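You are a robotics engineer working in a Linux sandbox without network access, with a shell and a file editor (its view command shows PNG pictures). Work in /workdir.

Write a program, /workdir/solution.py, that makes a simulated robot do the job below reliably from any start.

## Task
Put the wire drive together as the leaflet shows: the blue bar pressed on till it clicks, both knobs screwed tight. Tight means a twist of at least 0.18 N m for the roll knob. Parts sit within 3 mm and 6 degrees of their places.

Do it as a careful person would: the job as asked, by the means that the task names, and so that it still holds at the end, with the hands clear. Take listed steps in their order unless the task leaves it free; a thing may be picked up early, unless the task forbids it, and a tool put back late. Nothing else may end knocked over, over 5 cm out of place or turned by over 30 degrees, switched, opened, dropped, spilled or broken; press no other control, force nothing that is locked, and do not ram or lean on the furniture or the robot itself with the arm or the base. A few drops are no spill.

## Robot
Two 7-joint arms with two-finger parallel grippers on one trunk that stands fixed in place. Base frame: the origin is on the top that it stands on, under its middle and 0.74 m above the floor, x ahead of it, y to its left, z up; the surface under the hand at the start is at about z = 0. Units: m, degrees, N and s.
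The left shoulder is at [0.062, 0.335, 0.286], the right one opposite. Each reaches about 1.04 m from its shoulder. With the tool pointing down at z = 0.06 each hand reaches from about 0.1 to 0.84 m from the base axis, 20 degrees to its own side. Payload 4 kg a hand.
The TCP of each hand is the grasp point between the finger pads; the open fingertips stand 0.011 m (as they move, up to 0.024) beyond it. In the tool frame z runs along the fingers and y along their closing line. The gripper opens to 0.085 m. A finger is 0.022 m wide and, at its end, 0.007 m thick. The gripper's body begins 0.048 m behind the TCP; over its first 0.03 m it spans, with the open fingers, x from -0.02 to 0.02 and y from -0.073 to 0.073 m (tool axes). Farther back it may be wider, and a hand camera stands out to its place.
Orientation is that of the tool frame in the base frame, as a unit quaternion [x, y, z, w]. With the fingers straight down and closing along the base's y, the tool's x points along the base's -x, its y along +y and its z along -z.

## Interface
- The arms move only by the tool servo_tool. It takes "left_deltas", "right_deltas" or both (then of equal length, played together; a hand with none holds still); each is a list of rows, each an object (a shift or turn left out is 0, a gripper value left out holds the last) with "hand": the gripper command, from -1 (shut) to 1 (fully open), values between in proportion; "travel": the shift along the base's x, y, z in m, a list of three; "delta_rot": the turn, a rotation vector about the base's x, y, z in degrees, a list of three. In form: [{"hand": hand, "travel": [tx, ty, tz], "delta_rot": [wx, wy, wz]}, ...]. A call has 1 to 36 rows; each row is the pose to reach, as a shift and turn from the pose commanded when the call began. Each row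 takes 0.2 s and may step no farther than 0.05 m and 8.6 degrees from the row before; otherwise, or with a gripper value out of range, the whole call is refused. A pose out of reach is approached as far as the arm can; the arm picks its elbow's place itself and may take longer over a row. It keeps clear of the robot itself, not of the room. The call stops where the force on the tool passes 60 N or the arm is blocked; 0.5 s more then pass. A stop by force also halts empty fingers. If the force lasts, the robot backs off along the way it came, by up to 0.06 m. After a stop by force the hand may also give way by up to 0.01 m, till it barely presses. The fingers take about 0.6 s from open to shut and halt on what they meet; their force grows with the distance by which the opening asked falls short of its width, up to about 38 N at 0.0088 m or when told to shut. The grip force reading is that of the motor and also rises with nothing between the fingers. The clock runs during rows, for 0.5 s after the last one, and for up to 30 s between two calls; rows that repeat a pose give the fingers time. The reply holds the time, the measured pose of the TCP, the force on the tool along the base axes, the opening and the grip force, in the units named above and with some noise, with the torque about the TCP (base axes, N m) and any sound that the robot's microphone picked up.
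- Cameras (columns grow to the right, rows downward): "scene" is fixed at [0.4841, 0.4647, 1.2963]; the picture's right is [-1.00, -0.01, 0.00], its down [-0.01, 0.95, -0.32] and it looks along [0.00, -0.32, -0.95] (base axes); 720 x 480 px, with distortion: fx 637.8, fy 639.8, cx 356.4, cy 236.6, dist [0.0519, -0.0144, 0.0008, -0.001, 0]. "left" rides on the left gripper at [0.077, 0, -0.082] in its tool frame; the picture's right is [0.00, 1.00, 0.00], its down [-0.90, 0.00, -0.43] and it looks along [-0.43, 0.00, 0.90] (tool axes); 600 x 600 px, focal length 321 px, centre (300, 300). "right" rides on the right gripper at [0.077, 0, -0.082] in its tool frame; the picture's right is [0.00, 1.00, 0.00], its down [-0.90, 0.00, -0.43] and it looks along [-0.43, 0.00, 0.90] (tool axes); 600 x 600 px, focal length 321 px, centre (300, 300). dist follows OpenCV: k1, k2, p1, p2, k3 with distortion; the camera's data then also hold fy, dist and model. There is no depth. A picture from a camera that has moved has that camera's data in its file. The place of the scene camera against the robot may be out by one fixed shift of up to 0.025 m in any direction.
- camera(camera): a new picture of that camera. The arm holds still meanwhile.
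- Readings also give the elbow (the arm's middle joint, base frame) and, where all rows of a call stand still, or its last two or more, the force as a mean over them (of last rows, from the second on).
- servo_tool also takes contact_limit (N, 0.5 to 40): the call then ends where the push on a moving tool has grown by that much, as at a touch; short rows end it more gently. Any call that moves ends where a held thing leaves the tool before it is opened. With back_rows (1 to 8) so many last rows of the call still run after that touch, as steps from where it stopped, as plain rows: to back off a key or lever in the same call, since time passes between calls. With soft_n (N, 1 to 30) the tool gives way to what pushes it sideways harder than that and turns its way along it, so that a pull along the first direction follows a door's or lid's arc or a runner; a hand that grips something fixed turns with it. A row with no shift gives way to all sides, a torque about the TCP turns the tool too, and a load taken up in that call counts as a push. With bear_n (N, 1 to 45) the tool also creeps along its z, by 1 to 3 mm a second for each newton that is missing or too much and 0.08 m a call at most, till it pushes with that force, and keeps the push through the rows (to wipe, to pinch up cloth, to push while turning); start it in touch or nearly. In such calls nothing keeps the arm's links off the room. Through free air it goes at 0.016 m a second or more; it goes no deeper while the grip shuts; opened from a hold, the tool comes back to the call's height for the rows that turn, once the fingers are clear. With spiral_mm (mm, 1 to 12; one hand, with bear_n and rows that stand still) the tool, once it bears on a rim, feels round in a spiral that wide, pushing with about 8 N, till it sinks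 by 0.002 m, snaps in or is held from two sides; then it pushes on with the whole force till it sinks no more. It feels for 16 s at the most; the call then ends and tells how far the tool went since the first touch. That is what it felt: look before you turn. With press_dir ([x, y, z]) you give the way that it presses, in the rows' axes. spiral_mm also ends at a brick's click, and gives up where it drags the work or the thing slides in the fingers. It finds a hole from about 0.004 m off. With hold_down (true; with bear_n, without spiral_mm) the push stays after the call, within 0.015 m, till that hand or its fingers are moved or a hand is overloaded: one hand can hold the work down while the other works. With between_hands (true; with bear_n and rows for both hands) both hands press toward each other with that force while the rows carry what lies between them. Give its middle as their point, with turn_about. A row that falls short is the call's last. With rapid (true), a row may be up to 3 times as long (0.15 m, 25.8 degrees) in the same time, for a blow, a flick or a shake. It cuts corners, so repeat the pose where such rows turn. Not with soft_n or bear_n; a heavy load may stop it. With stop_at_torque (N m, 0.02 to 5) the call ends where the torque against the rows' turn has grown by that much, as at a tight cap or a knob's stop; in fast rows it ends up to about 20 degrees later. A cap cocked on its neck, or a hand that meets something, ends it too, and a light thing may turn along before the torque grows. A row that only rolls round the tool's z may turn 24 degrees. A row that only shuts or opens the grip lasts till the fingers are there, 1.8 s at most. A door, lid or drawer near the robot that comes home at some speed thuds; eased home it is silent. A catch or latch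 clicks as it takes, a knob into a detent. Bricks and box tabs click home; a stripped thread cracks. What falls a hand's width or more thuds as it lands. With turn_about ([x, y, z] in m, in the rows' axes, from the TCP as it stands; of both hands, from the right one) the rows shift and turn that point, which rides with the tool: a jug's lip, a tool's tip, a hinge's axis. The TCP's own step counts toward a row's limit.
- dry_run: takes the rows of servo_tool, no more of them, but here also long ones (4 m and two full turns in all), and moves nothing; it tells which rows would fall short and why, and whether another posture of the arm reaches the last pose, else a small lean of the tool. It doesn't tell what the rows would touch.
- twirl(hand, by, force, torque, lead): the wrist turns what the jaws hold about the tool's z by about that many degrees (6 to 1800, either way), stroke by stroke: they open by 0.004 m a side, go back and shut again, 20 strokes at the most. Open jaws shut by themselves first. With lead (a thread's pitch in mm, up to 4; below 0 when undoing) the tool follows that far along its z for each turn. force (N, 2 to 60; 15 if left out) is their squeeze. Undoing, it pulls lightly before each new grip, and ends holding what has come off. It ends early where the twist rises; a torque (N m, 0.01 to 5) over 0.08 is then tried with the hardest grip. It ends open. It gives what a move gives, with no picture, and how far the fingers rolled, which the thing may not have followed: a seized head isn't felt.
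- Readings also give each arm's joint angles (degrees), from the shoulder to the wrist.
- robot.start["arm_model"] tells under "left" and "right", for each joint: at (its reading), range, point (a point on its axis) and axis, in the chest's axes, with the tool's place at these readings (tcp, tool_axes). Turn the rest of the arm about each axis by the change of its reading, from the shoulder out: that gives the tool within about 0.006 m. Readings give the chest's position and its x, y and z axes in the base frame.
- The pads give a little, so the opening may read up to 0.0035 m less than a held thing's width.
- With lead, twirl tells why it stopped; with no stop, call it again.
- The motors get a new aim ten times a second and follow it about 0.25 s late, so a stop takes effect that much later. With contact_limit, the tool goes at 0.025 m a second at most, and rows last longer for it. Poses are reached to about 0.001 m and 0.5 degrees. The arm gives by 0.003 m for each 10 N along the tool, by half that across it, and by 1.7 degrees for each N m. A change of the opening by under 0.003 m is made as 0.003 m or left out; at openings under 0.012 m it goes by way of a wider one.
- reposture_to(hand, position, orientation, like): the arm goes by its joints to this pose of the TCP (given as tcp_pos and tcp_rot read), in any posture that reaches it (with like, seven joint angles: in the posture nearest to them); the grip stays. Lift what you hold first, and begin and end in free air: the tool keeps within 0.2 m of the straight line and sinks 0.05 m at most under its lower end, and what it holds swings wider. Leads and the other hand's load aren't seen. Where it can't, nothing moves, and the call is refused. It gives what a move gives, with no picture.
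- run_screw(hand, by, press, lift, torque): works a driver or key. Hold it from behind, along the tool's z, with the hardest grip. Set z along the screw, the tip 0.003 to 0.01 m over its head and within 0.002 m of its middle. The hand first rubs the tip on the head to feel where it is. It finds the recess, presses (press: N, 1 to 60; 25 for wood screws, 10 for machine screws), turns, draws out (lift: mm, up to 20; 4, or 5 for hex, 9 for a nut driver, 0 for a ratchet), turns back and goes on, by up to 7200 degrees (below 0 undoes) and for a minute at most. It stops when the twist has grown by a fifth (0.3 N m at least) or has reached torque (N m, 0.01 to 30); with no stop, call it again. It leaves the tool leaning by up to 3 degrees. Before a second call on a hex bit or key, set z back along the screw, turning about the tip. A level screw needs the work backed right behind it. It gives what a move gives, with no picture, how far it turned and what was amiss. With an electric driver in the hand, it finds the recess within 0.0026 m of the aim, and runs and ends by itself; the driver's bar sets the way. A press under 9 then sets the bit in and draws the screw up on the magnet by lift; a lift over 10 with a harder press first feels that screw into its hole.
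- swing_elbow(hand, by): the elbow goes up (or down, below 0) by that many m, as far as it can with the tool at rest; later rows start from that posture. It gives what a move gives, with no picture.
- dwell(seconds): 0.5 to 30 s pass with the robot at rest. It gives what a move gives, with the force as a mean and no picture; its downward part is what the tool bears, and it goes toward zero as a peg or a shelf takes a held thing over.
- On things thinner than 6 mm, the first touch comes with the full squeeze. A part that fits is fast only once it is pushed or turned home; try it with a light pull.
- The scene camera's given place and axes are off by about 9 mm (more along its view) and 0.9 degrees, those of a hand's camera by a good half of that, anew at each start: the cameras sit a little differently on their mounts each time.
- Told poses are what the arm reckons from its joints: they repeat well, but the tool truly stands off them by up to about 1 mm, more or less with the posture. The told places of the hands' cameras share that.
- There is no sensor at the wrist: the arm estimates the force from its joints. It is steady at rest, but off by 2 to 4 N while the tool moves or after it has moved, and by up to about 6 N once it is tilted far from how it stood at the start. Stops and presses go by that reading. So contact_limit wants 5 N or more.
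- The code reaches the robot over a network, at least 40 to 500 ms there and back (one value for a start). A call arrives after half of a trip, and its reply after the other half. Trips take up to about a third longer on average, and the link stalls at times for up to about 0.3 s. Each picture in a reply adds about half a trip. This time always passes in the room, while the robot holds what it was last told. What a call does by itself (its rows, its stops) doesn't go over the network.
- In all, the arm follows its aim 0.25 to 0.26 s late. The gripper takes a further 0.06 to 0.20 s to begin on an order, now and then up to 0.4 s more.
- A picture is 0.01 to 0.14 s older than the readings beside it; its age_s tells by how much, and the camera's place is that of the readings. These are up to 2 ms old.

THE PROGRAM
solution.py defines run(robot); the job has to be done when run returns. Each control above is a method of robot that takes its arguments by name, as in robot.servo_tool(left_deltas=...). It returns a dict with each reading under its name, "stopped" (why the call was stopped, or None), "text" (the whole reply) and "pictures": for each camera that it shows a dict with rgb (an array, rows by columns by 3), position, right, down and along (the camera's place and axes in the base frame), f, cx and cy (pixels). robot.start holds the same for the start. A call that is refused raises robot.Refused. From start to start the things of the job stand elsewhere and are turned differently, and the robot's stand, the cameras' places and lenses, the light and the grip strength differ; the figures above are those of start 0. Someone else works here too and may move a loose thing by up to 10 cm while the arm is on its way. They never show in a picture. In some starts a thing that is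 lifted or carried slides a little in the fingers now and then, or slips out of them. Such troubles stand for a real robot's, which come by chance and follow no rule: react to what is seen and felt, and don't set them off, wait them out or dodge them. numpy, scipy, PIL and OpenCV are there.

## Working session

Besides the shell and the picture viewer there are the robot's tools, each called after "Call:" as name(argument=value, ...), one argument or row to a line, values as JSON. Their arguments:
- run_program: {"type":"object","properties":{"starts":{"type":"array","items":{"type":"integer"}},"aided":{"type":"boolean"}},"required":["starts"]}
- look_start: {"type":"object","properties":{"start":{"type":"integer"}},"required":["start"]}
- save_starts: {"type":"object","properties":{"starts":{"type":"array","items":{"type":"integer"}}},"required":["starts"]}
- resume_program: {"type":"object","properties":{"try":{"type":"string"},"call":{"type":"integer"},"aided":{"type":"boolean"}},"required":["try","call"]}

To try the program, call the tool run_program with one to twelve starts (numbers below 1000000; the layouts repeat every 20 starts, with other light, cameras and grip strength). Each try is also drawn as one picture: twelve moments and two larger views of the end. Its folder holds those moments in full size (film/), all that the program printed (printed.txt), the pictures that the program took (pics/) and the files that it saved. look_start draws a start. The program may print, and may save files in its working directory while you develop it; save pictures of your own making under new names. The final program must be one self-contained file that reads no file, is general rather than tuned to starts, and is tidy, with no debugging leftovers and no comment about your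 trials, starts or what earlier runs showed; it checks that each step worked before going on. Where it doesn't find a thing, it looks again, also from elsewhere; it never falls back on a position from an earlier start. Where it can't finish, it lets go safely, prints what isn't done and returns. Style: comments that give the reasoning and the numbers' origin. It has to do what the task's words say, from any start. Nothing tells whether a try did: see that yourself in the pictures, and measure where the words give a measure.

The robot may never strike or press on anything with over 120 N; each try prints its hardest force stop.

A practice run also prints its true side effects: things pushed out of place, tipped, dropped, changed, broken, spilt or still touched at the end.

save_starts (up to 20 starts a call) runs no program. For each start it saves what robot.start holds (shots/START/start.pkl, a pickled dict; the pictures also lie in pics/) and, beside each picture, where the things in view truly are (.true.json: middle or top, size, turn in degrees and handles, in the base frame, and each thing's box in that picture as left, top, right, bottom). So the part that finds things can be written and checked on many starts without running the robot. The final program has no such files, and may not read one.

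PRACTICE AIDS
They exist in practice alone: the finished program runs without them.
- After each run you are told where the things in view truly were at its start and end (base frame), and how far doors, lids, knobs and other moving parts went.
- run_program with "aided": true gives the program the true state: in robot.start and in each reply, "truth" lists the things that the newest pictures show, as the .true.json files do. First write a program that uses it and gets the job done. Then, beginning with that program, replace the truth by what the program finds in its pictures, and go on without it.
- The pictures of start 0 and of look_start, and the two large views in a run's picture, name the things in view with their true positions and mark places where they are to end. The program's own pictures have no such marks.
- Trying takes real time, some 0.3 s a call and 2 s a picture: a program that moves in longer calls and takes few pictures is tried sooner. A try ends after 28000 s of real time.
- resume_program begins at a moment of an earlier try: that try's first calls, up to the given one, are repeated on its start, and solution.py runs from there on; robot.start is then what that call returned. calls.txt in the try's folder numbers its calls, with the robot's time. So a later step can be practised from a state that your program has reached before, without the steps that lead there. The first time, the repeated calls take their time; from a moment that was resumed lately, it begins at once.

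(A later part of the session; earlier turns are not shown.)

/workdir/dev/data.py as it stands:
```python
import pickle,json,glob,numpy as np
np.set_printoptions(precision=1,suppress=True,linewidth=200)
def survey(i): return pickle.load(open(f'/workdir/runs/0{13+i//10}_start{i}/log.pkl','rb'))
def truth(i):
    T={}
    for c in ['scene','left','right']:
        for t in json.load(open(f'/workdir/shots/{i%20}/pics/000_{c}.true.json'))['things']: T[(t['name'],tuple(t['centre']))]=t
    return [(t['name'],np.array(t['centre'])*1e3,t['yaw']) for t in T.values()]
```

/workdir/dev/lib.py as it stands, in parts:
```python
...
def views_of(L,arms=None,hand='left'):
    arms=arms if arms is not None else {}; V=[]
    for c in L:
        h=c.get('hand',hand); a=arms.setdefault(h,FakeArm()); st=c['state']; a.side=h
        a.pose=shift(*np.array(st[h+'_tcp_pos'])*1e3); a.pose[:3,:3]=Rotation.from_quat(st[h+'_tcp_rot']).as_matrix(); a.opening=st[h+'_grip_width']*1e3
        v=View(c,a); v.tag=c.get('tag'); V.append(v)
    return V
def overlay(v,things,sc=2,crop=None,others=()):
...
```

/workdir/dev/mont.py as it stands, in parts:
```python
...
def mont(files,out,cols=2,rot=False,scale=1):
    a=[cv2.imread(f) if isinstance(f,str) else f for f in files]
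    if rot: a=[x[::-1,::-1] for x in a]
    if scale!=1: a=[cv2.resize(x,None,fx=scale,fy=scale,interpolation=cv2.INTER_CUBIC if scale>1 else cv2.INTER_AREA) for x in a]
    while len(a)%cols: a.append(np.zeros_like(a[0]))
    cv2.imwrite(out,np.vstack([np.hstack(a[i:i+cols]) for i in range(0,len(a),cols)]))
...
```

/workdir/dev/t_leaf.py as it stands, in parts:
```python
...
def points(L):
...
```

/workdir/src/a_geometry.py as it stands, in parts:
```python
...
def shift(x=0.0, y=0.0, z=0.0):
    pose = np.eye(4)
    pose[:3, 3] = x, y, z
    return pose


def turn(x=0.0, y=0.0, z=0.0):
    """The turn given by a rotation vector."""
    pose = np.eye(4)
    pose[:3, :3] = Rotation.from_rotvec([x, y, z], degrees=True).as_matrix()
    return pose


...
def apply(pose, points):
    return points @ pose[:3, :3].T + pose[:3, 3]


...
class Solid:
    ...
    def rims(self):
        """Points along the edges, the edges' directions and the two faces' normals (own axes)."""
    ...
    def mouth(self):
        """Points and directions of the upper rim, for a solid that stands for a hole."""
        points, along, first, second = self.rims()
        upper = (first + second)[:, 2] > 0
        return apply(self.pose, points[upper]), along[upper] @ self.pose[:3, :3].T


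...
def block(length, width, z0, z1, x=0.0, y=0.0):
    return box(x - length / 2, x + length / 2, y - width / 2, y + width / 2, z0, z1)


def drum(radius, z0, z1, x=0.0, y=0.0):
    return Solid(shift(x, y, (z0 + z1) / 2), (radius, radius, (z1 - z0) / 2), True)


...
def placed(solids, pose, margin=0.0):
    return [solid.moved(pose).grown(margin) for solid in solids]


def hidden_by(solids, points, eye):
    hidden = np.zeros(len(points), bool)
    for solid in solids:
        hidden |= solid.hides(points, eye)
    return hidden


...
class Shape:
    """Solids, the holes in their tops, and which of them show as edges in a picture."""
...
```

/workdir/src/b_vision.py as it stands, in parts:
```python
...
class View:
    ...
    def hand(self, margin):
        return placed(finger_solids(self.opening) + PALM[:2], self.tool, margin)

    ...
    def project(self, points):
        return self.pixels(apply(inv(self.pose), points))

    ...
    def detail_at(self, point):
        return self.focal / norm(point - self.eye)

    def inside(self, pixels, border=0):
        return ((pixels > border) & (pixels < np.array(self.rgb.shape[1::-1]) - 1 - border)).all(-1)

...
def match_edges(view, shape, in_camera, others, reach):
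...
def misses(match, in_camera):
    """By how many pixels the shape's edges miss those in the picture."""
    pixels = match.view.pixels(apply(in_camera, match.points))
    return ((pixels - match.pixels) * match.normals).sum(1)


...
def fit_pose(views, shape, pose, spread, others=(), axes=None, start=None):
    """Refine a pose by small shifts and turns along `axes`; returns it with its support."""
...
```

```bash
cd /workdir; cat dev/lib.py; echo ------; cat dev/head2.py; echo -----; cat dev/t_dim.py; echo ----; cat solution.py
```

```text
import sys,glob,pickle,time; sys.path.insert(0,'/workdir/dev')
exec(compile(''.join(open(f).read() for f in sorted(glob.glob('/workdir/src/[a-z]_*.py'))),'/workdir/built.py','exec'))
from data import *; from mont import mont
class FakeArm:
    def __init__(s): s.mount=np.eye(4)
def views_of(L,arms=None,hand='left'):
    arms=arms if arms is not None else {}; V=[]
    for c in L:
        h=c.get('hand',hand); a=arms.setdefault(h,FakeArm()); st=c['state']; a.side=h
        a.pose=shift(*np.array(st[h+'_tcp_pos'])*1e3); a.pose[:3,:3]=Rotation.from_quat(st[h+'_tcp_rot']).as_matrix(); a.opening=st[h+'_grip_width']*1e3
        v=View(c,a); v.tag=c.get('tag'); V.append(v)
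    return V
def overlay(v,things,sc=2,crop=None,others=()):
    im=cv2.resize(v.rgb[:,:,::-1].astype(np.uint8),None,fx=sc,fy=sc,interpolation=cv2.INTER_CUBIC)
    for shape,pose,*col in things:
        _,px,_=v.expected_edges(shape,inv(v.pose)@pose,list(others))
        for u in (px+.5)*sc-.5: cv2.circle(im,tuple((u*16).astype(int).tolist()),int(6*sc),col[0] if col else (0,255,0),-1,cv2.LINE_AA,4)
    if crop is not None:
        u=v.project(crop[0][None])[0]*sc; im=cv2.getRectSubPix(im,(crop[1],crop[1]),tuple(map(float,u)))
    return im
------
import numpy as np
from scipy.spatial.transform import Rotation as Rot
class Kin:
    def __init__(s,start,h):
        m=start['arm_model'][h]
        C=np.array(start['chest axes']).T; c=np.array(start['chest position'])
        s.q0=np.radians(m['at']); s.lim=np.radians(m['range'])
        s.pt=np.array(m['point'])@C.T+c; s.ax=np.array(m['axis'])@C.T
        s.ax/=np.linalg.norm(s.ax,axis=1)[:,None]
        s.p=C@m['tcp']+c; s.R=C@np.array(m['tool_axes']).T
    def fk(s,q):
        R=np.eye(3); t=np.zeros(3); P=[];A=[]
        for i in range(7):
            P.append(R@s.pt[i]+t); A.append(R@s.ax[i])
            Ri=Rot.from_rotvec(s.ax[i]*(q[i]-s.q0[i])).as_matrix()
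            t=t+R@(s.pt[i]-Ri@s.pt[i]); R=R@Ri
        return R@s.p+t,R@s.R,np.array(P),np.array(A)
    def ik(s,p,R,q,pref=None,it=80):
        q=np.array(q,float)
        for _ in range(it):
            p1,R1,P,A=s.fk(q)
            e=np.r_[p-p1,0.3*Rot.from_matrix(R@R1.T).as_rotvec()]
            J=np.vstack([np.cross(A,p1-P).T,0.3*A.T])
            Ji=J.T@np.linalg.inv(J@J.T+1e-5*np.eye(6))
            dq=Ji@e
            if pref is not None:
                g=np.zeros(7); g[2]=pref-q[2]; dq+=0.3*(np.eye(7)-Ji@J)@g
            m=np.abs(dq).max()
            if m>0.3: dq*=0.3/m
            q=np.clip(q+dq,s.lim[:,0]+.03,s.lim[:,1]-.03)
            if m<1e-5: break
        return q,np.linalg.norm(e)
import pickle
np.set_printoptions(precision=1,suppress=True,linewidth=200)
DOWN=np.diag([-1.,1,-1])
def Rz(a): return Rot.from_euler('z',a,degrees=True).as_matrix()
def Ry(a): return Rot.from_euler('y',a,degrees=True).as_matrix()
LOG=[]
class Arm:
    def __init__(s,robot,h):
        s.r=robot; s.h=h; s.last=robot.start; s.sync()
    @property
    def p(s): return np.array(s.last[s.h+'_tcp_pos'])*1e3
    @property
    def R(s): return Rot.from_quat(s.last[s.h+'_tcp_rot']).as_matrix()
    @property
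    def w(s): return s.last[s.h+'_grip_width']*1e3
    def sync(s):
        s.cp,s.cR=s.p,s.R
    def yaw(s):
        a=np.degrees(np.arctan2(-s.cR[1,0],-s.cR[0,0]))
        ref=145-s.last['left_joint angles'][6] if s.h=='left' else s.last['right_joint angles'][6]-145
        return a+360*round((ref-a)/360)
    def play(s,poses,w=None,rest=2,**kw):
        poses=list(poses)+[poses[-1]]*rest
        while poses:
            part,poses=poses[:36],poses[36:]
            rows=[{'travel':list((p-s.cp)/1e3),'delta_rot':list(Rot.from_matrix(R@s.cR.T).as_rotvec(degrees=True))} for p,R in part]
            if w is not None:
                for r in rows: r['hand']=float(np.clip(w/42.5-1,-1,1))
            s.last=s.r.servo_tool(**{s.h+'_deltas':rows},**kw)
            if s.last['stopped'] or 'bear_n' in kw: s.sync(); break
            s.cp,s.cR=part[-1]
            if np.linalg.norm(s.p-s.cp)>3: print('short',s.p-s.cp); s.sync()
        return s.last
    def go(s,p,yaw=None,step=45,**kw):
        p=np.array(p,float); y0=s.yaw(); dy=0 if yaw is None else yaw-y0
        n=int(max(1,np.ceil(np.linalg.norm(p-s.cp)/step),np.ceil(abs(dy)/8)))
        return s.play([(s.cp+(p-s.cp)*k/n,Rz(y0+dy*k/n)@DOWN) for k in range(1,n+1)],**kw)
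    def grip(s,w): return s.play([(s.cp,s.cR)],w=w,rest=1)
    def show(s,tag):
        l=s.last; extra=[x for x in l['text'].split('\n') if not x.startswith(('left_','right_','chest','time_s','left joints','right joints'))]
        print(tag,l['time_s'],s.p,'F',l[s.h+'_wrist_force'],'T',l[s.h+'_torque'],'w',round(s.w,1),l[s.h+'_grasp_force'],extra)
    def pic(s,tag=''):
        c=s.r.camera(camera=s.h)['pictures'][s.h]; c['state']={k:v for k,v in s.last.items() if k!='pictures'}; c['tag']=tag; LOG.append(c); pickle.dump(LOG,open('log.pkl','wb')); return c
BASE=np.array([529.3,0.5,0])+Rz(0.18)@[0,-1.8,0]; BY=0.18
def at(x,y,z): return BASE+Rz(BY)@[x,y,z]
def pick(a,xy,yaw,tipz,w,off=0):
    p=np.r_[xy,0]+Rz(yaw)@[off,0,0]
    a.go([*a.cp[:2],150]); a.go(p+[0,0,150],yaw,w=w+16); a.go(p+[0,0,tipz+23.5+20]); a.go(p+[0,0,tipz+23.5],step=4); a.show('down'); a.pic('open')
    a.grip(0); a.show('shut'); a.pic('shut'); a.go(p+[0,0,150]); a.show('lifted')
def put(a,x,y,yaw,tipz,z0,z1,w,off=0,err=(0,0)):
    p=at(x+err[0],y+err[1],0)+Rz(yaw)@[off,0,0]; dz=np.array([0,0,1.])
    a.go(p+dz*150,yaw); a.go(p+dz*(z0+tipz+23.5+10)); a.go(p+dz*(z0+tipz+23.5+2),step=2); a.show('hover'); print('  err',a.p-a.cp); a.pic('hover')
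    a.go(p+dz*(z1+tipz+23.5),step=2,contact_limit=8); a.show('in'); print('  bottom z',a.p[2]-23.5-tipz); a.pic('in')
    a.grip(w+4); a.show('open'); a.go(p+dz*150,step=15); a.pic('after')
-----
exec(open('/workdir/dev/lib.py').read())
np.set_printoptions(precision=2)
m,H=pickle.load(open('/tmp/cal0.pkl','rb'))
print({t['name']:t['size'] for t in json.load(open('shots/0/pics/000_scene.true.json'))['things']})
V=views_of(pickle.load(open('runs/005_start0/log.pkl','rb'))); V[0].arm.mount=m
tiles=[]
for kind,pose in ((BAR,shift(380,-40,8)@turn(z=81)),(KNOB,shift(291,30.5,15.5)),(KNOB,shift(705,-105,15.5)),(GUIDE,shift(643,-129,13)@turn(z=-128))):
    c=[(v.detail_at(pose[:3,3]),k) for k,v in enumerate(V) if v.inside(v.project(pose[None,:3,3]),30)[0] and not hidden_by(v.hand(0)+placed(HOUSING.solids,H),pose[None,:3,3],v.eye)[0]]
    for d,k in sorted(c)[::-1][:3]:
        v=V[k]; print(kind.name,k,round(d,1),round(angle_between(v.eye-pose[:3,3],UP)))
        p,s=fit_pose([v],kind,pose,(2,2,0,0,0,3))
        tiles.append(overlay(v,[(kind,p)],3 if kind is BAR else 5,(p[:3,3],450)))
mont([t[::-1,::-1] for t in tiles],'pics/t.png',4)
----
import numpy as np,pickle
from scipy.spatial.transform import Rotation as Rot
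def run(robot):
    last=robot.start; log=[]
    def both(goal,w=1):
        nonlocal last
        d={h:np.array(goal[h])-last[h+'_tcp_pos'] for h in goal}
        n=int(max(np.ceil(np.linalg.norm(v)/0.045) for v in d.values()))+1
        last=robot.servo_tool(**{h+'_deltas':[{'travel':list(v*min(k/n,1)),'hand':w} for k in range(1,n+3)] for h,v in d.items()})
    both({h:[*last[h+'_tcp_pos'][:2],0.39] for h in('left','right')})
    for x in(0.58,0.44,0.30):
        both({'left':[x,0.17,0.39],'right':[x,-0.17,0.39]})
        for h in('left','right'):
            c=robot.camera(camera=h)['pictures'][h]; c['hand']=h; c['state']={k:v for k,v in last.items() if k!='pictures'}; log.append(c)
    pickle.dump(log,open('log.pkl','wb'))
```

View /workdir/start0/pics/000_scene.png

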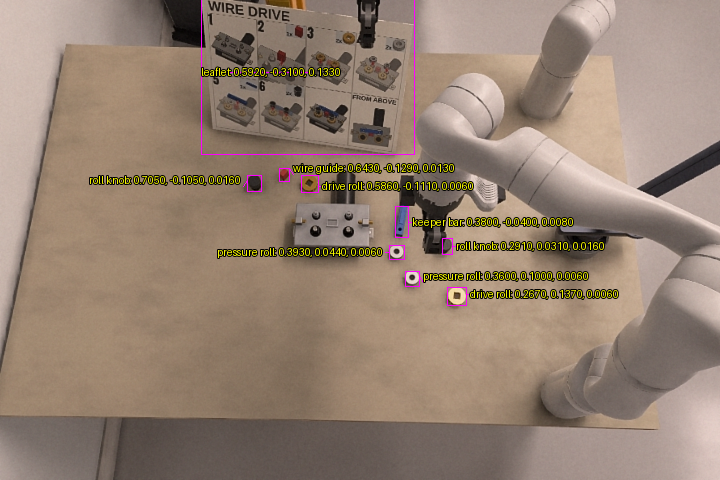

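```bash
cd /workdir; cat dev/data.py; cat dev/mont.py; cat dev/t_cal.py; cat dev/t_spot.py; cat dev/t_hand.py; python3 -c "
import json
d=json.load(open('shots/0/pics/000_scene.true.json'))
for t in d['things']: print(t)
"; ls runs/010_start0 runs/010_start0/pics | head -40
```

```text
import pickle,json,glob,numpy as np
np.set_printoptions(precision=1,suppress=True,linewidth=200)
def survey(i): return pickle.load(open(f'/workdir/runs/0{13+i//10}_start{i}/log.pkl','rb'))
def truth(i):
    T={}
    for c in ['scene','left','right']:
        for t in json.load(open(f'/workdir/shots/{i%20}/pics/000_{c}.true.json'))['things']: T[(t['name'],tuple(t['centre']))]=t
    return [(t['name'],np.array(t['centre'])*1e3,t['yaw']) for t in T.values()]
import sys,cv2,numpy as np
def mont(files,out,cols=2,rot=False,scale=1):
    a=[cv2.imread(f) if isinstance(f,str) else f for f in files]
    if rot: a=[x[::-1,::-1] for x in a]
    if scale!=1: a=[cv2.resize(x,None,fx=scale,fy=scale,interpolation=cv2.INTER_CUBIC if scale>1 else cv2.INTER_AREA) for x in a]
    while len(a)%cols: a.append(np.zeros_like(a[0]))
    cv2.imwrite(out,np.vstack([np.hstack(a[i:i+cols]) for i in range(0,len(a),cols)]))
if __name__=='__main__':
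    mont(sys.argv[4:],'pics/t.png',int(sys.argv[1]),sys.argv[2]=='r',float(sys.argv[3]))
exec(open('/workdir/dev/lib.py').read())
L=pickle.load(open('runs/006_start0/log.pkl','rb'))[:14]; V=views_of(L)
g=shift(534,8)@turn(z=3); S=[]
for v in V:
    t0=time.time(); p,s=housing_in(v,g); S.append(p); print(v.tool[:3,3],round(yaw_of(v.tool)),round(angle_between(v.tool[:3,2],-UP)),p[:3,3],round(yaw_of(p),2),round(s,2),round(time.time()-t0,1))
np.set_printoptions(precision=2)
for idx in (range(14),[k for k in range(14) if angle_between(V[k].tool[:3,2],-UP)<2]):
    m,h,sup=calibrate([V[k] for k in idx],[S[k] for k in idx]); print(m[:3,3],turn_of(m),h[:3,3],yaw_of(h),np.array(sup))
V[0].arm.mount=m; pickle.dump((m,h),open('/tmp/cal0.pkl','wb'))
for v in V: 
    p,s=fit_pose([v],HOUSING,h,(2,2,0,0,0,0)); print((p-h)[:2,3],end=' ')
mont([overlay(v,[(Shape(HOUSING.solids,HOUSING.holes),h,(255,0,255)),(HOUSING,h)],3,(h[:3,3]+[0,-20,60],900)) for v in V[:2]],'pics/t.png',2)
exec(open('/workdir/dev/lib.py').read())
S=pickle.load(open('/tmp/survey.pkl','rb')); tiles=[]
for i in map(int,sys.argv[1:]) if len(sys.argv)>1 else range(20):
    V=[v for v in views_of(survey(i)) if (v.arm.side=='right')==(i in(4,5))]; lp,ll,H=S[i]; T=[t for t in truth(i) if t[0]!='leaflet']
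    fix=placed(leaflet_solids(ll),lp,8)+placed(HOUSING.solids,H,4)+STAND; hit=np.zeros(len(T),int); fp=[]; t0=time.time()
    for v in V:
        P=spot_parts(v,Tints(v,fix),fix)
        for p in P:
            m=[k for k,t in enumerate(T) if t[0]==p.kind.name and norm(t[1][:2]-p.pose[:2,3])<20]
            if m: hit[m[0]]+=1
            else: fp.append((p.kind.name,p.pose[:2,3])); tiles.append(overlay(v,[(p.kind,p.pose)],3,(p.pose[:3,3],240)))
    print(i,hit,[ (t[0],t[1][:2]) for t,h in zip(T,hit) if not h],'FP',fp,round(time.time()-t0,1))
if tiles: mont(tiles,'pics/t.png',6)
exec(open('/workdir/dev/lib.py').read())
np.set_printoptions(precision=2)
m,H=pickle.load(open('/tmp/cal0.pkl','rb')); lp,ll,_=pickle.load(open('/tmp/survey.pkl','rb'))[0]
V=views_of(pickle.load(open('runs/009_start0/log.pkl','rb'))+pickle.load(open('runs/010_start0/log.pkl','rb'))); V[0].arm.mount=m
fix=placed(leaflet_solids(ll),lp,8)+placed(HOUSING.solids,H,2)+STAND; tiles=[]
for k,kind in ((5,DRIVE),(10,DRIVE),(15,PRESSURE),(25,BAR),(31,KNOB)):
    v=V[k]; t0=time.time(); T=Tints(v,fix); P=spot_parts(v,T,fix); print(k,[(p.kind.name,p.pose[:3,3],round(yaw_of(p.pose),1)) for p in P],round(time.time()-t0,1))
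    p=min([p for p in P if p.kind is kind],key=lambda p:apart(p.pose,v.tool))
    if k in(5,25):
        im=overlay(v,[(p.kind,p.pose) for p in P],1); im[~T.free]=im[~T.free]//2+np.array([100,0,0],np.uint8); tiles.append(cv2.resize(im,(450,450)))
    s=V[k+1]; a,sup=fit_pose([s],kind,p.pose,(2,2,0,0,0,4)); held=inv(s.tool)@a; print('  shut',held[:3,3],round(sup,2))
    b,sup=fit_pose([s],kind,a,(3,1,3,1,5,2),axes=s.tool); print('  shut free',(inv(s.tool)@b)[:3,3],turn_of(inv(a)@b),round(sup,2))
    tiles.append(overlay(s,[(kind,a)],3 if kind is not BAR else 2,(a[:3,3],450)))
    h=V[k+2]; g=h.tool@held; piv=h.tool@shift(*held[:3,3])
    c=best_pose(h,kind,[piv@shift(x,0,z)@turn(y=t)@inv(piv)@g for t in range(-12,13,4) for x in np.arange(-5,5.1) for z in np.arange(-8,8.1)])
    b,sup=fit_pose([h],kind,c,(3,1,3,1,5,2),axes=h.tool); print('  hover grid',(inv(h.tool)@c)[:3,3],turn_of(inv(g)@c),'free',(inv(h.tool)@b)[:3,3],turn_of(inv(g)@b),round(sup,2),'in housing',(inv(H)@b)[:3,3])
    tiles.append(overlay(h,[(kind,b)],3 if kind is not BAR else 2,(b[:3,3],450)))
mont([t[::-1,::-1] for t in tiles],'pics/t.png',4)
{'name': 'drive roll', 'centre': [0.586, -0.111, 0.006], 'size': [0.036, 0.036, 0.012], 'yaw': 59.0, 'tilt': 0, 'foot_top_z': [0.0, 0.012], 'box': [301, 175, 318, 192]}
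{'name': 'pressure roll', 'centre': [0.393, 0.044, 0.006], 'size': [0.03, 0.03, 0.012], 'yaw': -6.0, 'tilt': 0, 'foot_top_z': [0.0, 0.012], 'box': [389, 245, 404, 259]}
{'name': 'drive roll', 'centre': [0.267, 0.137, 0.006], 'size': [0.036, 0.036, 0.012], 'yaw': 83.0, 'tilt': 0, 'foot_top_z': [0.0, 0.012], 'box': [447, 287, 466, 305]}
{'name': 'pressure roll', 'centre': [0.36, 0.1, 0.006], 'size': [0.03, 0.03, 0.012], 'yaw': -108.0, 'tilt': 0, 'foot_top_z': [0.0, 0.012], 'box': [405, 271, 419, 286]}
{'name': 'wire guide', 'centre': [0.643, -0.129, 0.013], 'size': [0.018, 0.012, 0.026], 'yaw': -128.0, 'tilt': 0, 'foot_top_z': [0.0, 0.026], 'box': [279, 168, 289, 181]}
{'name': 'roll knob', 'centre': [0.705, -0.105, 0.016], 'size': [0.027, 0.027, 0.031], 'yaw': -89.0, 'tilt': 0, 'foot_top_z': [0.0, 0.031], 'box': [247, 175, 261, 191]}
{'name': 'roll knob', 'centre': [0.291, 0.031, 0.016], 'size': [0.027, 0.027, 0.031], 'yaw': -168.0, 'tilt': 0, 'foot_top_z': [0.0, 0.031], 'box': [442, 238, 452, 254]}
{'name': 'keeper bar', 'centre': [0.38, -0.04, 0.008], 'size': [0.092, 0.016, 0.016], 'yaw': 81.0, 'tilt': 0, 'foot_top_z': [0.0, 0.016], 'box': [395, 206, 408, 237]}
{'name': 'leaflet', 'centre': [0.592, -0.31, 0.133], 'size': [0.42, 0.193, 0.265], 'yaw': 173.0, 'tilt': 0, 'foot_top_z': [0.0, 0.265], 'box': [201, -4, 414, 154]}
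runs/010_start0:
calls.txt
film
film.png
log.pkl
pics
printed.txt
solution.py

runs/010_start0/pics:
145_left.json
145_left.png
148_left.json
148_left.png
153_left.json
153_left.png
155_left.json
155_left.png
158_left.json
158_left.png
161_left.json
161_left.png
164_left.json
164_left.png
167_left.json
167_left.png
170_left.json
170_left.png
173_left.json
173_left.png
175_left.json
175_left.png
178_left.json
178_left.png
181_left.json
181_left.png
```

```bash
cd /workdir; cat > dev/t_bar.py <<'E'
exec(open('/workdir/dev/lib.py').read())
np.set_printoptions(precision=2)
m,H=pickle.load(open('/tmp/cal0.pkl','rb'))
V=views_of(pickle.load(open('runs/009_start0/log.pkl','rb'))+pickle.load(open('runs/010_start0/log.pkl','rb'))); V[0].arm.mount=m
W=views_of(pickle.load(open('runs/005_start0/log.pkl','rb'))); W[0].arm.mount=m
for k,v in enumerate(V): print(k,v.tag,v.tool[:3,3],round(v.opening,1))
pose=shift(380,-40,8)@turn(z=81)
tiles=[]
c=sorted([(v.detail_at(pose[:3,3]),k) for k,v in enumerate(W) if v.inside(v.project(pose[None,:3,3]),60)[0]])[::-1][:2]
for v in [V[25],V[26]]+[W[k] for d,k in c]:
    tiles.append(overlay(v,[],3,(pose[:3,3],700)))
mont([t[::-1,::-1] for t in tiles],'pics/t.png',2)
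E
python3 dev/t_bar.py
```

```text
0 open [ 634.7 -123.5   70.6] 28.1
1 shut [ 634.8 -123.4   71.1] 0.0
2 hover [529.1  -1.2 101. ] 0.0
3 in [529.7  -0.9  93.6] 0.0
4 after [528.9  -1.  150.1] 16.1
5 open [267.  140.3  26.5] 52.0
6 shut [267.  140.2  26.5] 36.0
7 hover [562.8  21.5 109.6] 36.0
8 in [563.8  21.2  87.4] 36.0
9 after [563.5  21.6 150.3] 40.0
10 open [ 587.7 -108.3   26.3] 52.0
11 shut [ 587.8 -108.3   26.5] 36.0
12 hover [495.   21.3 109.2] 36.0
13 in [495.5  21.7  87.5] 36.0
14 after [495.   20.9 150. ] 40.0
15 open [359.9  93.8  26.7] 46.0
16 shut [359.8  93.6  26.8] 29.3
17 hover [563.2 -22.2 109.4] 29.3
18 in [563.6 -21.9  87.7] 29.3
19 after [563.5 -22.  150.4] 34.3
20 open [392.8  47.7  26.8] 46.4
21 shut [392.7  47.7  26.7] 29.5
22 hover [495.1 -22.1 109.2] 0.0
23 in [495.  -22.2 105.6] 0.0
24 after [495.7 -22.1 150.4] 34.0
25 open [379.6 -40.3  31.3] 30.7
26 shut [379.6 -40.4  31.4] 16.1
27 hover [529.4 -16.2 113.8] 16.1
28 in [529.6 -16.4 107.8] 16.1
29 after [529.7 -16.8 149.6] 19.9
30 pressed [529.5 -16.9 132.9] 0.0
31 open [290.   30.3  43.6] 43.7
32 shut [290.   30.1  43.7] 26.4
33 hover [563.1  18.3 127.4] 26.4
34 touch [563.1  18.3 127.4] 26.4
35 tw [563.8  17.8 125.9] 39.1
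36 tw [563.9  17.7 125.1] 39.1
37 tw [563.6  18.  124.3] 39.1
38 tw [563.6  18.2 123.3] 39.1
39 tw [563.4  18.5 123.3] 39.1
40 tw [562.8  18.4 122.8] 39.1
41 tw [562.9  18.5 122.5] 39.1
42 tw [562.4  18.9 122.3] 39.1
43 end [562.2  19.2 163.3] 39.1
```

View /workdir/pics/t.png

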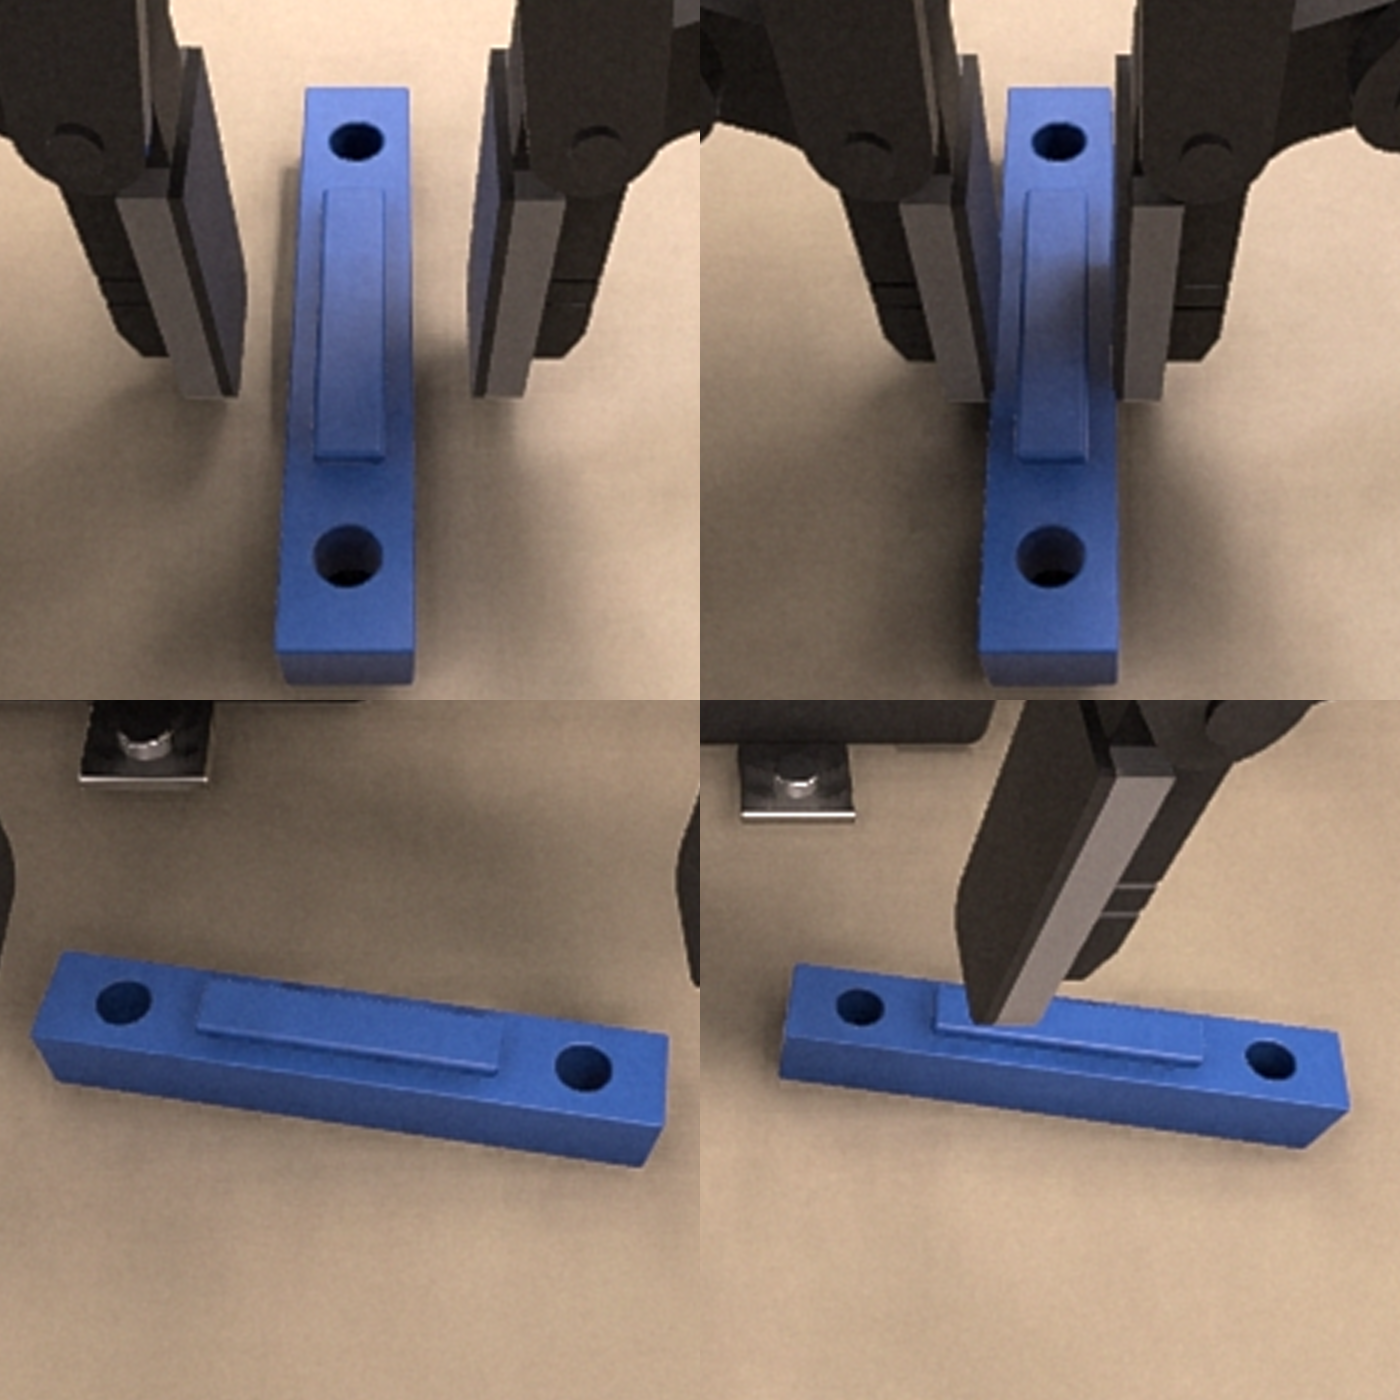

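```bash
cd /workdir; cat > dev/t_bar.py <<'E'
exec(open('/workdir/dev/lib.py').read())
np.set_printoptions(precision=2)
m,H=pickle.load(open('/tmp/cal0.pkl','rb'))
V=views_of(pickle.load(open('runs/009_start0/log.pkl','rb'))+pickle.load(open('runs/010_start0/log.pkl','rb'))); V[0].arm.mount=m
W=views_of(pickle.load(open('runs/005_start0/log.pkl','rb'))); W[0].arm.mount=m
pose=shift(380,-40,8)@turn(z=81)
c=sorted([(v.detail_at(pose[:3,3]),k) for k,v in enumerate(W) if v.inside(v.project(pose[None,:3,3]),60)[0]])[::-1][:2]
VV=[V[25]]+[W[k] for d,k in c]
def fitdims(VV,make,p0,pose,names,free=(3,3,3,0,0,3)):
    p=np.array(p0,float); poses=[pose]*len(VV)
    for it in range(4):
        sh=make(p); poses=[fit_pose([v],sh,q,free)[0] for v,q in zip(VV,poses)]
        # linearise: points as function of the dims
        rowsA=[];rowsb=[]
        n=len(p)
        for i,(v,q) in enumerate(zip(VV,poses)):
            ic=inv(v.pose)@q; eye=inv(ic)[:3,3]
            def raw(sh):
                pcs=[]
                for s in sh.solids:
                    pts,al,f,g=s.rims(); pcs.append((apply(s.pose,pts)))
                for s in sh.holes: pcs.append(s.mouth()[0])
                return np.vstack(pcs)
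            R0=raw(sh); mt=match_edges(v,sh,ic,[],2.5)
            d=norm(mt.points[:,None]-R0[None],axis=2); idx=d.argmin(1); ok=d.min(1)<1e-6
            r=misses(mt,ic); J=np.zeros((len(r),n+4*len(VV)))
            for k in range(n):
                pp=p.copy(); pp[k]+=1e-3; R1=raw(make(pp))
                if R1.shape!=R0.shape: pp[k]-=2e-3; R1=2*R0-raw(make(pp))
                J[:,k]=(misses(mt._replace(points=mt.points+(R1-R0)[idx]),ic)-r)/1e-3
            for k,dv in enumerate((shift(1e-3),shift(0,1e-3),shift(0,0,1e-3),turn(z=1e-3))):
                J[:,n+4*i+k]=(misses(mt,ic@dv)-r)/1e-3
            w=mt.weights*ok/np.sqrt(1+(r/0.7)**2); rowsA.append(J*w[:,None]); rowsb.append(-r*w)
        A=np.vstack(rowsA+[0.05*np.eye(n+4*len(VV))]); b=np.r_[np.concatenate(rowsb),np.zeros(n+4*len(VV))]
        p=p+np.linalg.lstsq(A,b,rcond=None)[0][:n]
        print(dict(zip(names,np.round(p,2).tolist())))
    sh=make(p); out=[fit_pose([v],sh,q,free) for v,q in zip(VV,poses)]
    print([(q[:3,3],round(s,2)) for q,s in out]); return sh,[q for q,s in out]
if __name__=='__main__':
    make=lambda p: Shape([block(92,p[0],0,p[1]),block(p[2],p[3],p[1],p[4])],[drum(p[5],0,p[1],x) for x in(-p[6],p[6])])
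    sh,P=fitdims(VV,make,[16,14,44,8,16,4,34],shift(z=-8)@pose,'w h rl rw rh r x'.split())
    mont([overlay(v,[(sh,q)],3,(pose[:3,3],600))[::-1,::-1] for v,q in zip(VV,P)],'pics/t.png',3)
E
python3 dev/t_bar.py
```

```text
Traceback (most recent call last):
  File "/workdir/dev/t_bar.py", line 41, in <module>
    sh,P=fitdims(VV,make,[16,14,44,8,16,4,34],shift(z=-8)@pose,'w h rl rw rh r x'.split())
         ~~~~~~~^^^^^^^^^^^^^^^^^^^^^^^^^^^^^^^^^^^^^^^^^^^^^^^^^^^^^^^^^^^^^^^^^^^^^^^^^^
  File "/workdir/dev/t_bar.py", line 29, in fitdims
    if R1.shape!=R0.shape: pp[k]-=2e-3; R1=2*R0-raw(make(pp))
                                           ~~~~^~~~~~~~~~~~~~
ValueError: operands could not be broadcast together with shapes (304,3) (300,3) 
```

```bash
cd /workdir; sed -i 's/\[16,14,44,8,16,4,34\]/[16.05,14.05,44.05,8.05,16.12,4.05,34.05]/' dev/t_bar.py; python3 dev/t_bar.py
```

```text
{'w': 15.92, 'h': 12.76, 'rl': 43.57, 'rw': 7.95, 'rh': 15.07, 'r': 4.02, 'x': 34.15}
{'w': 15.89, 'h': 12.48, 'rl': 43.37, 'rw': 7.94, 'rh': 14.8, 'r': 4.02, 'x': 34.15}
{'w': 15.89, 'h': 12.44, 'rl': 43.3, 'rw': 7.93, 'rh': 14.75, 'r': 4.02, 'x': 34.16}
{'w': 15.89, 'h': 12.44, 'rl': 43.28, 'rw': 7.93, 'rh': 14.75, 'r': 4.02, 'x': 34.16}
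[(array([379.19, -40.75,  -0.46]), np.float64(0.97)), (array([379.42, -40.34,  -0.05]), np.float64(0.89)), (array([379.88, -40.62,  -0.05]), np.float64(0.9))]
```

```bash
cd /workdir; cat > dev/t_dim2.py <<'E'
__name__='x'
exec(open('/workdir/dev/t_bar.py').read())
X=views_of(pickle.load(open('runs/008_start0/log.pkl','rb'))); X[0].arm.mount=m
tiles=[]
def near(pose,n=4):
    c=[(v.detail_at(pose[:3,3]),k,v) for k,v in enumerate(W+X+[V[0],V[5],V[10],V[15],V[20],V[31]]) if v.inside(v.project(pose[None,:3,3]),40)[0] and not hidden_by(v.hand(5)+placed(HOUSING.solids,H,5),pose[None,:3,3]+[0,0,8],v.eye)[0]]
    c=sorted(c,key=lambda t:-t[0])[:n]; print([(round(d,1),k) for d,k,v in c]); return [v for d,k,v in c]
for pose,make,p0,names in (
  (shift(360,99.5,0),lambda p:Shape([drum(p[0],0,p[1])],[drum(p[2],0,p[1])]),[14.9,12.05,6.2],'r h hole'),
  (shift(266.8,136.5,0)@turn(z=83),lambda p:Shape([drum(p[0],0,p[1])],[block(p[2],p[2],0,p[1])]),[17.9,12.05,13.9],'r h hole'),
  (shift(643,-129,0)@turn(z=-128),lambda p:Shape([block(p[0],p[1],0,p[2])]),[17.9,11.9,25.9],'l w h'),
  (shift(290.5,30.2,0),lambda p:Shape([drum(p[0],0,p[1]),drum(p[2],p[1],p[3]),drum(p[4],p[3],p[5])]),[10.9,3.05,7.9,17.05,13.4,30.9],'r0 h0 r1 h1 r2 h2')):
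    VV=near(pose); sh,P=fitdims(VV,make,p0,pose,names.split(),free=(3,3,0.7,0,0,3))
    tiles+=[overlay(v,[(sh,q)],4,(pose[:3,3]+[0,0,10],360))[::-1,::-1] for v,q in zip(VV,P)]
mont(tiles,'pics/t.png',4)
E
python3 dev/t_dim2.py
```

```text
[(np.float64(2.4), 24), (np.float64(2.2), 26), (np.float64(2.1), 3), (np.float64(1.9), 0)]
{'r': 14.98, 'h': 11.26, 'hole': 6.19}
{'r': 15.03, 'h': 11.1, 'hole': 6.18}
{'r': 15.04, 'h': 11.06, 'hole': 6.18}
{'r': 15.05, 'h': 11.04, 'hole': 6.18}
[(array([359.98,  98.61,  -0.92]), np.float64(0.84)), (array([359.81,  99.49,   0.  ]), np.float64(0.01)), (array([360.53,  99.18,  -0.7 ]), np.float64(0.93)), (array([360.78,  99.07,  -0.42]), np.float64(0.9))]
[(np.float64(2.5), 0), (np.float64(2.4), 3), (np.float64(2.3), 22), (np.float64(2.2), 24)]
{'r': 17.98, 'h': 11.82, 'hole': 13.94}
{'r': 17.99, 'h': 11.78, 'hole': 13.94}
{'r': 17.98, 'h': 11.77, 'hole': 13.94}
{'r': 17.98, 'h': 11.77, 'hole': 13.93}
[(array([266.51, 136.33,   1.91]), np.float64(1.0)), (array([266.71, 135.61,   1.83]), np.float64(0.96)), (array([267.05, 138.04,   1.26]), np.float64(0.98)), (array([266.69, 135.58,   0.01]), np.float64(0.04))]
[(np.float64(3.1), 13), (np.float64(2.2), 23), (np.float64(1.8), 21)]
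{'l': 17.84, 'w': 11.7, 'h': 25.79}
{'l': 17.64, 'w': 11.7, 'h': 25.85}
{'l': 17.57, 'w': 11.71, 'h': 25.86}
{'l': 17.54, 'w': 11.72, 'h': 25.86}
[(array([ 641.04, -131.44,   -0.95]), np.float64(0.89)), (array([ 642.97, -132.76,   -3.15]), np.float64(0.88)), (array([ 642.01, -130.61,    0.47]), np.float64(0.92))]
[(np.float64(3.3), 11), (np.float64(2.2), 3), (np.float64(2.2), 4), (np.float64(2.1), 7)]
{'r0': 11.12, 'h0': 2.55, 'r1': 7.81, 'h1': 16.64, 'r2': 13.45, 'h2': 30.42}
{'r0': 11.29, 'h0': 2.73, 'r1': 7.93, 'h1': 16.47, 'r2': 13.52, 'h2': 30.11}
{'r0': 11.36, 'h0': 2.79, 'r1': 7.81, 'h1': 16.4, 'r2': 13.56, 'h2': 29.95}
{'r0': 11.37, 'h0': 2.8, 'r1': 7.6, 'h1': 16.38, 'r2': 13.57, 'h2': 29.89}
[(array([290.26,  31.86,   0.72]), np.float64(0.77)), (array([290.96,  29.81,   0.07]), np.float64(0.8)), (array([290.4 ,  30.  ,   0.38]), np.float64(1.0)), (array([289.94,  29.84,   0.8 ]), np.float64(0.82))]
```

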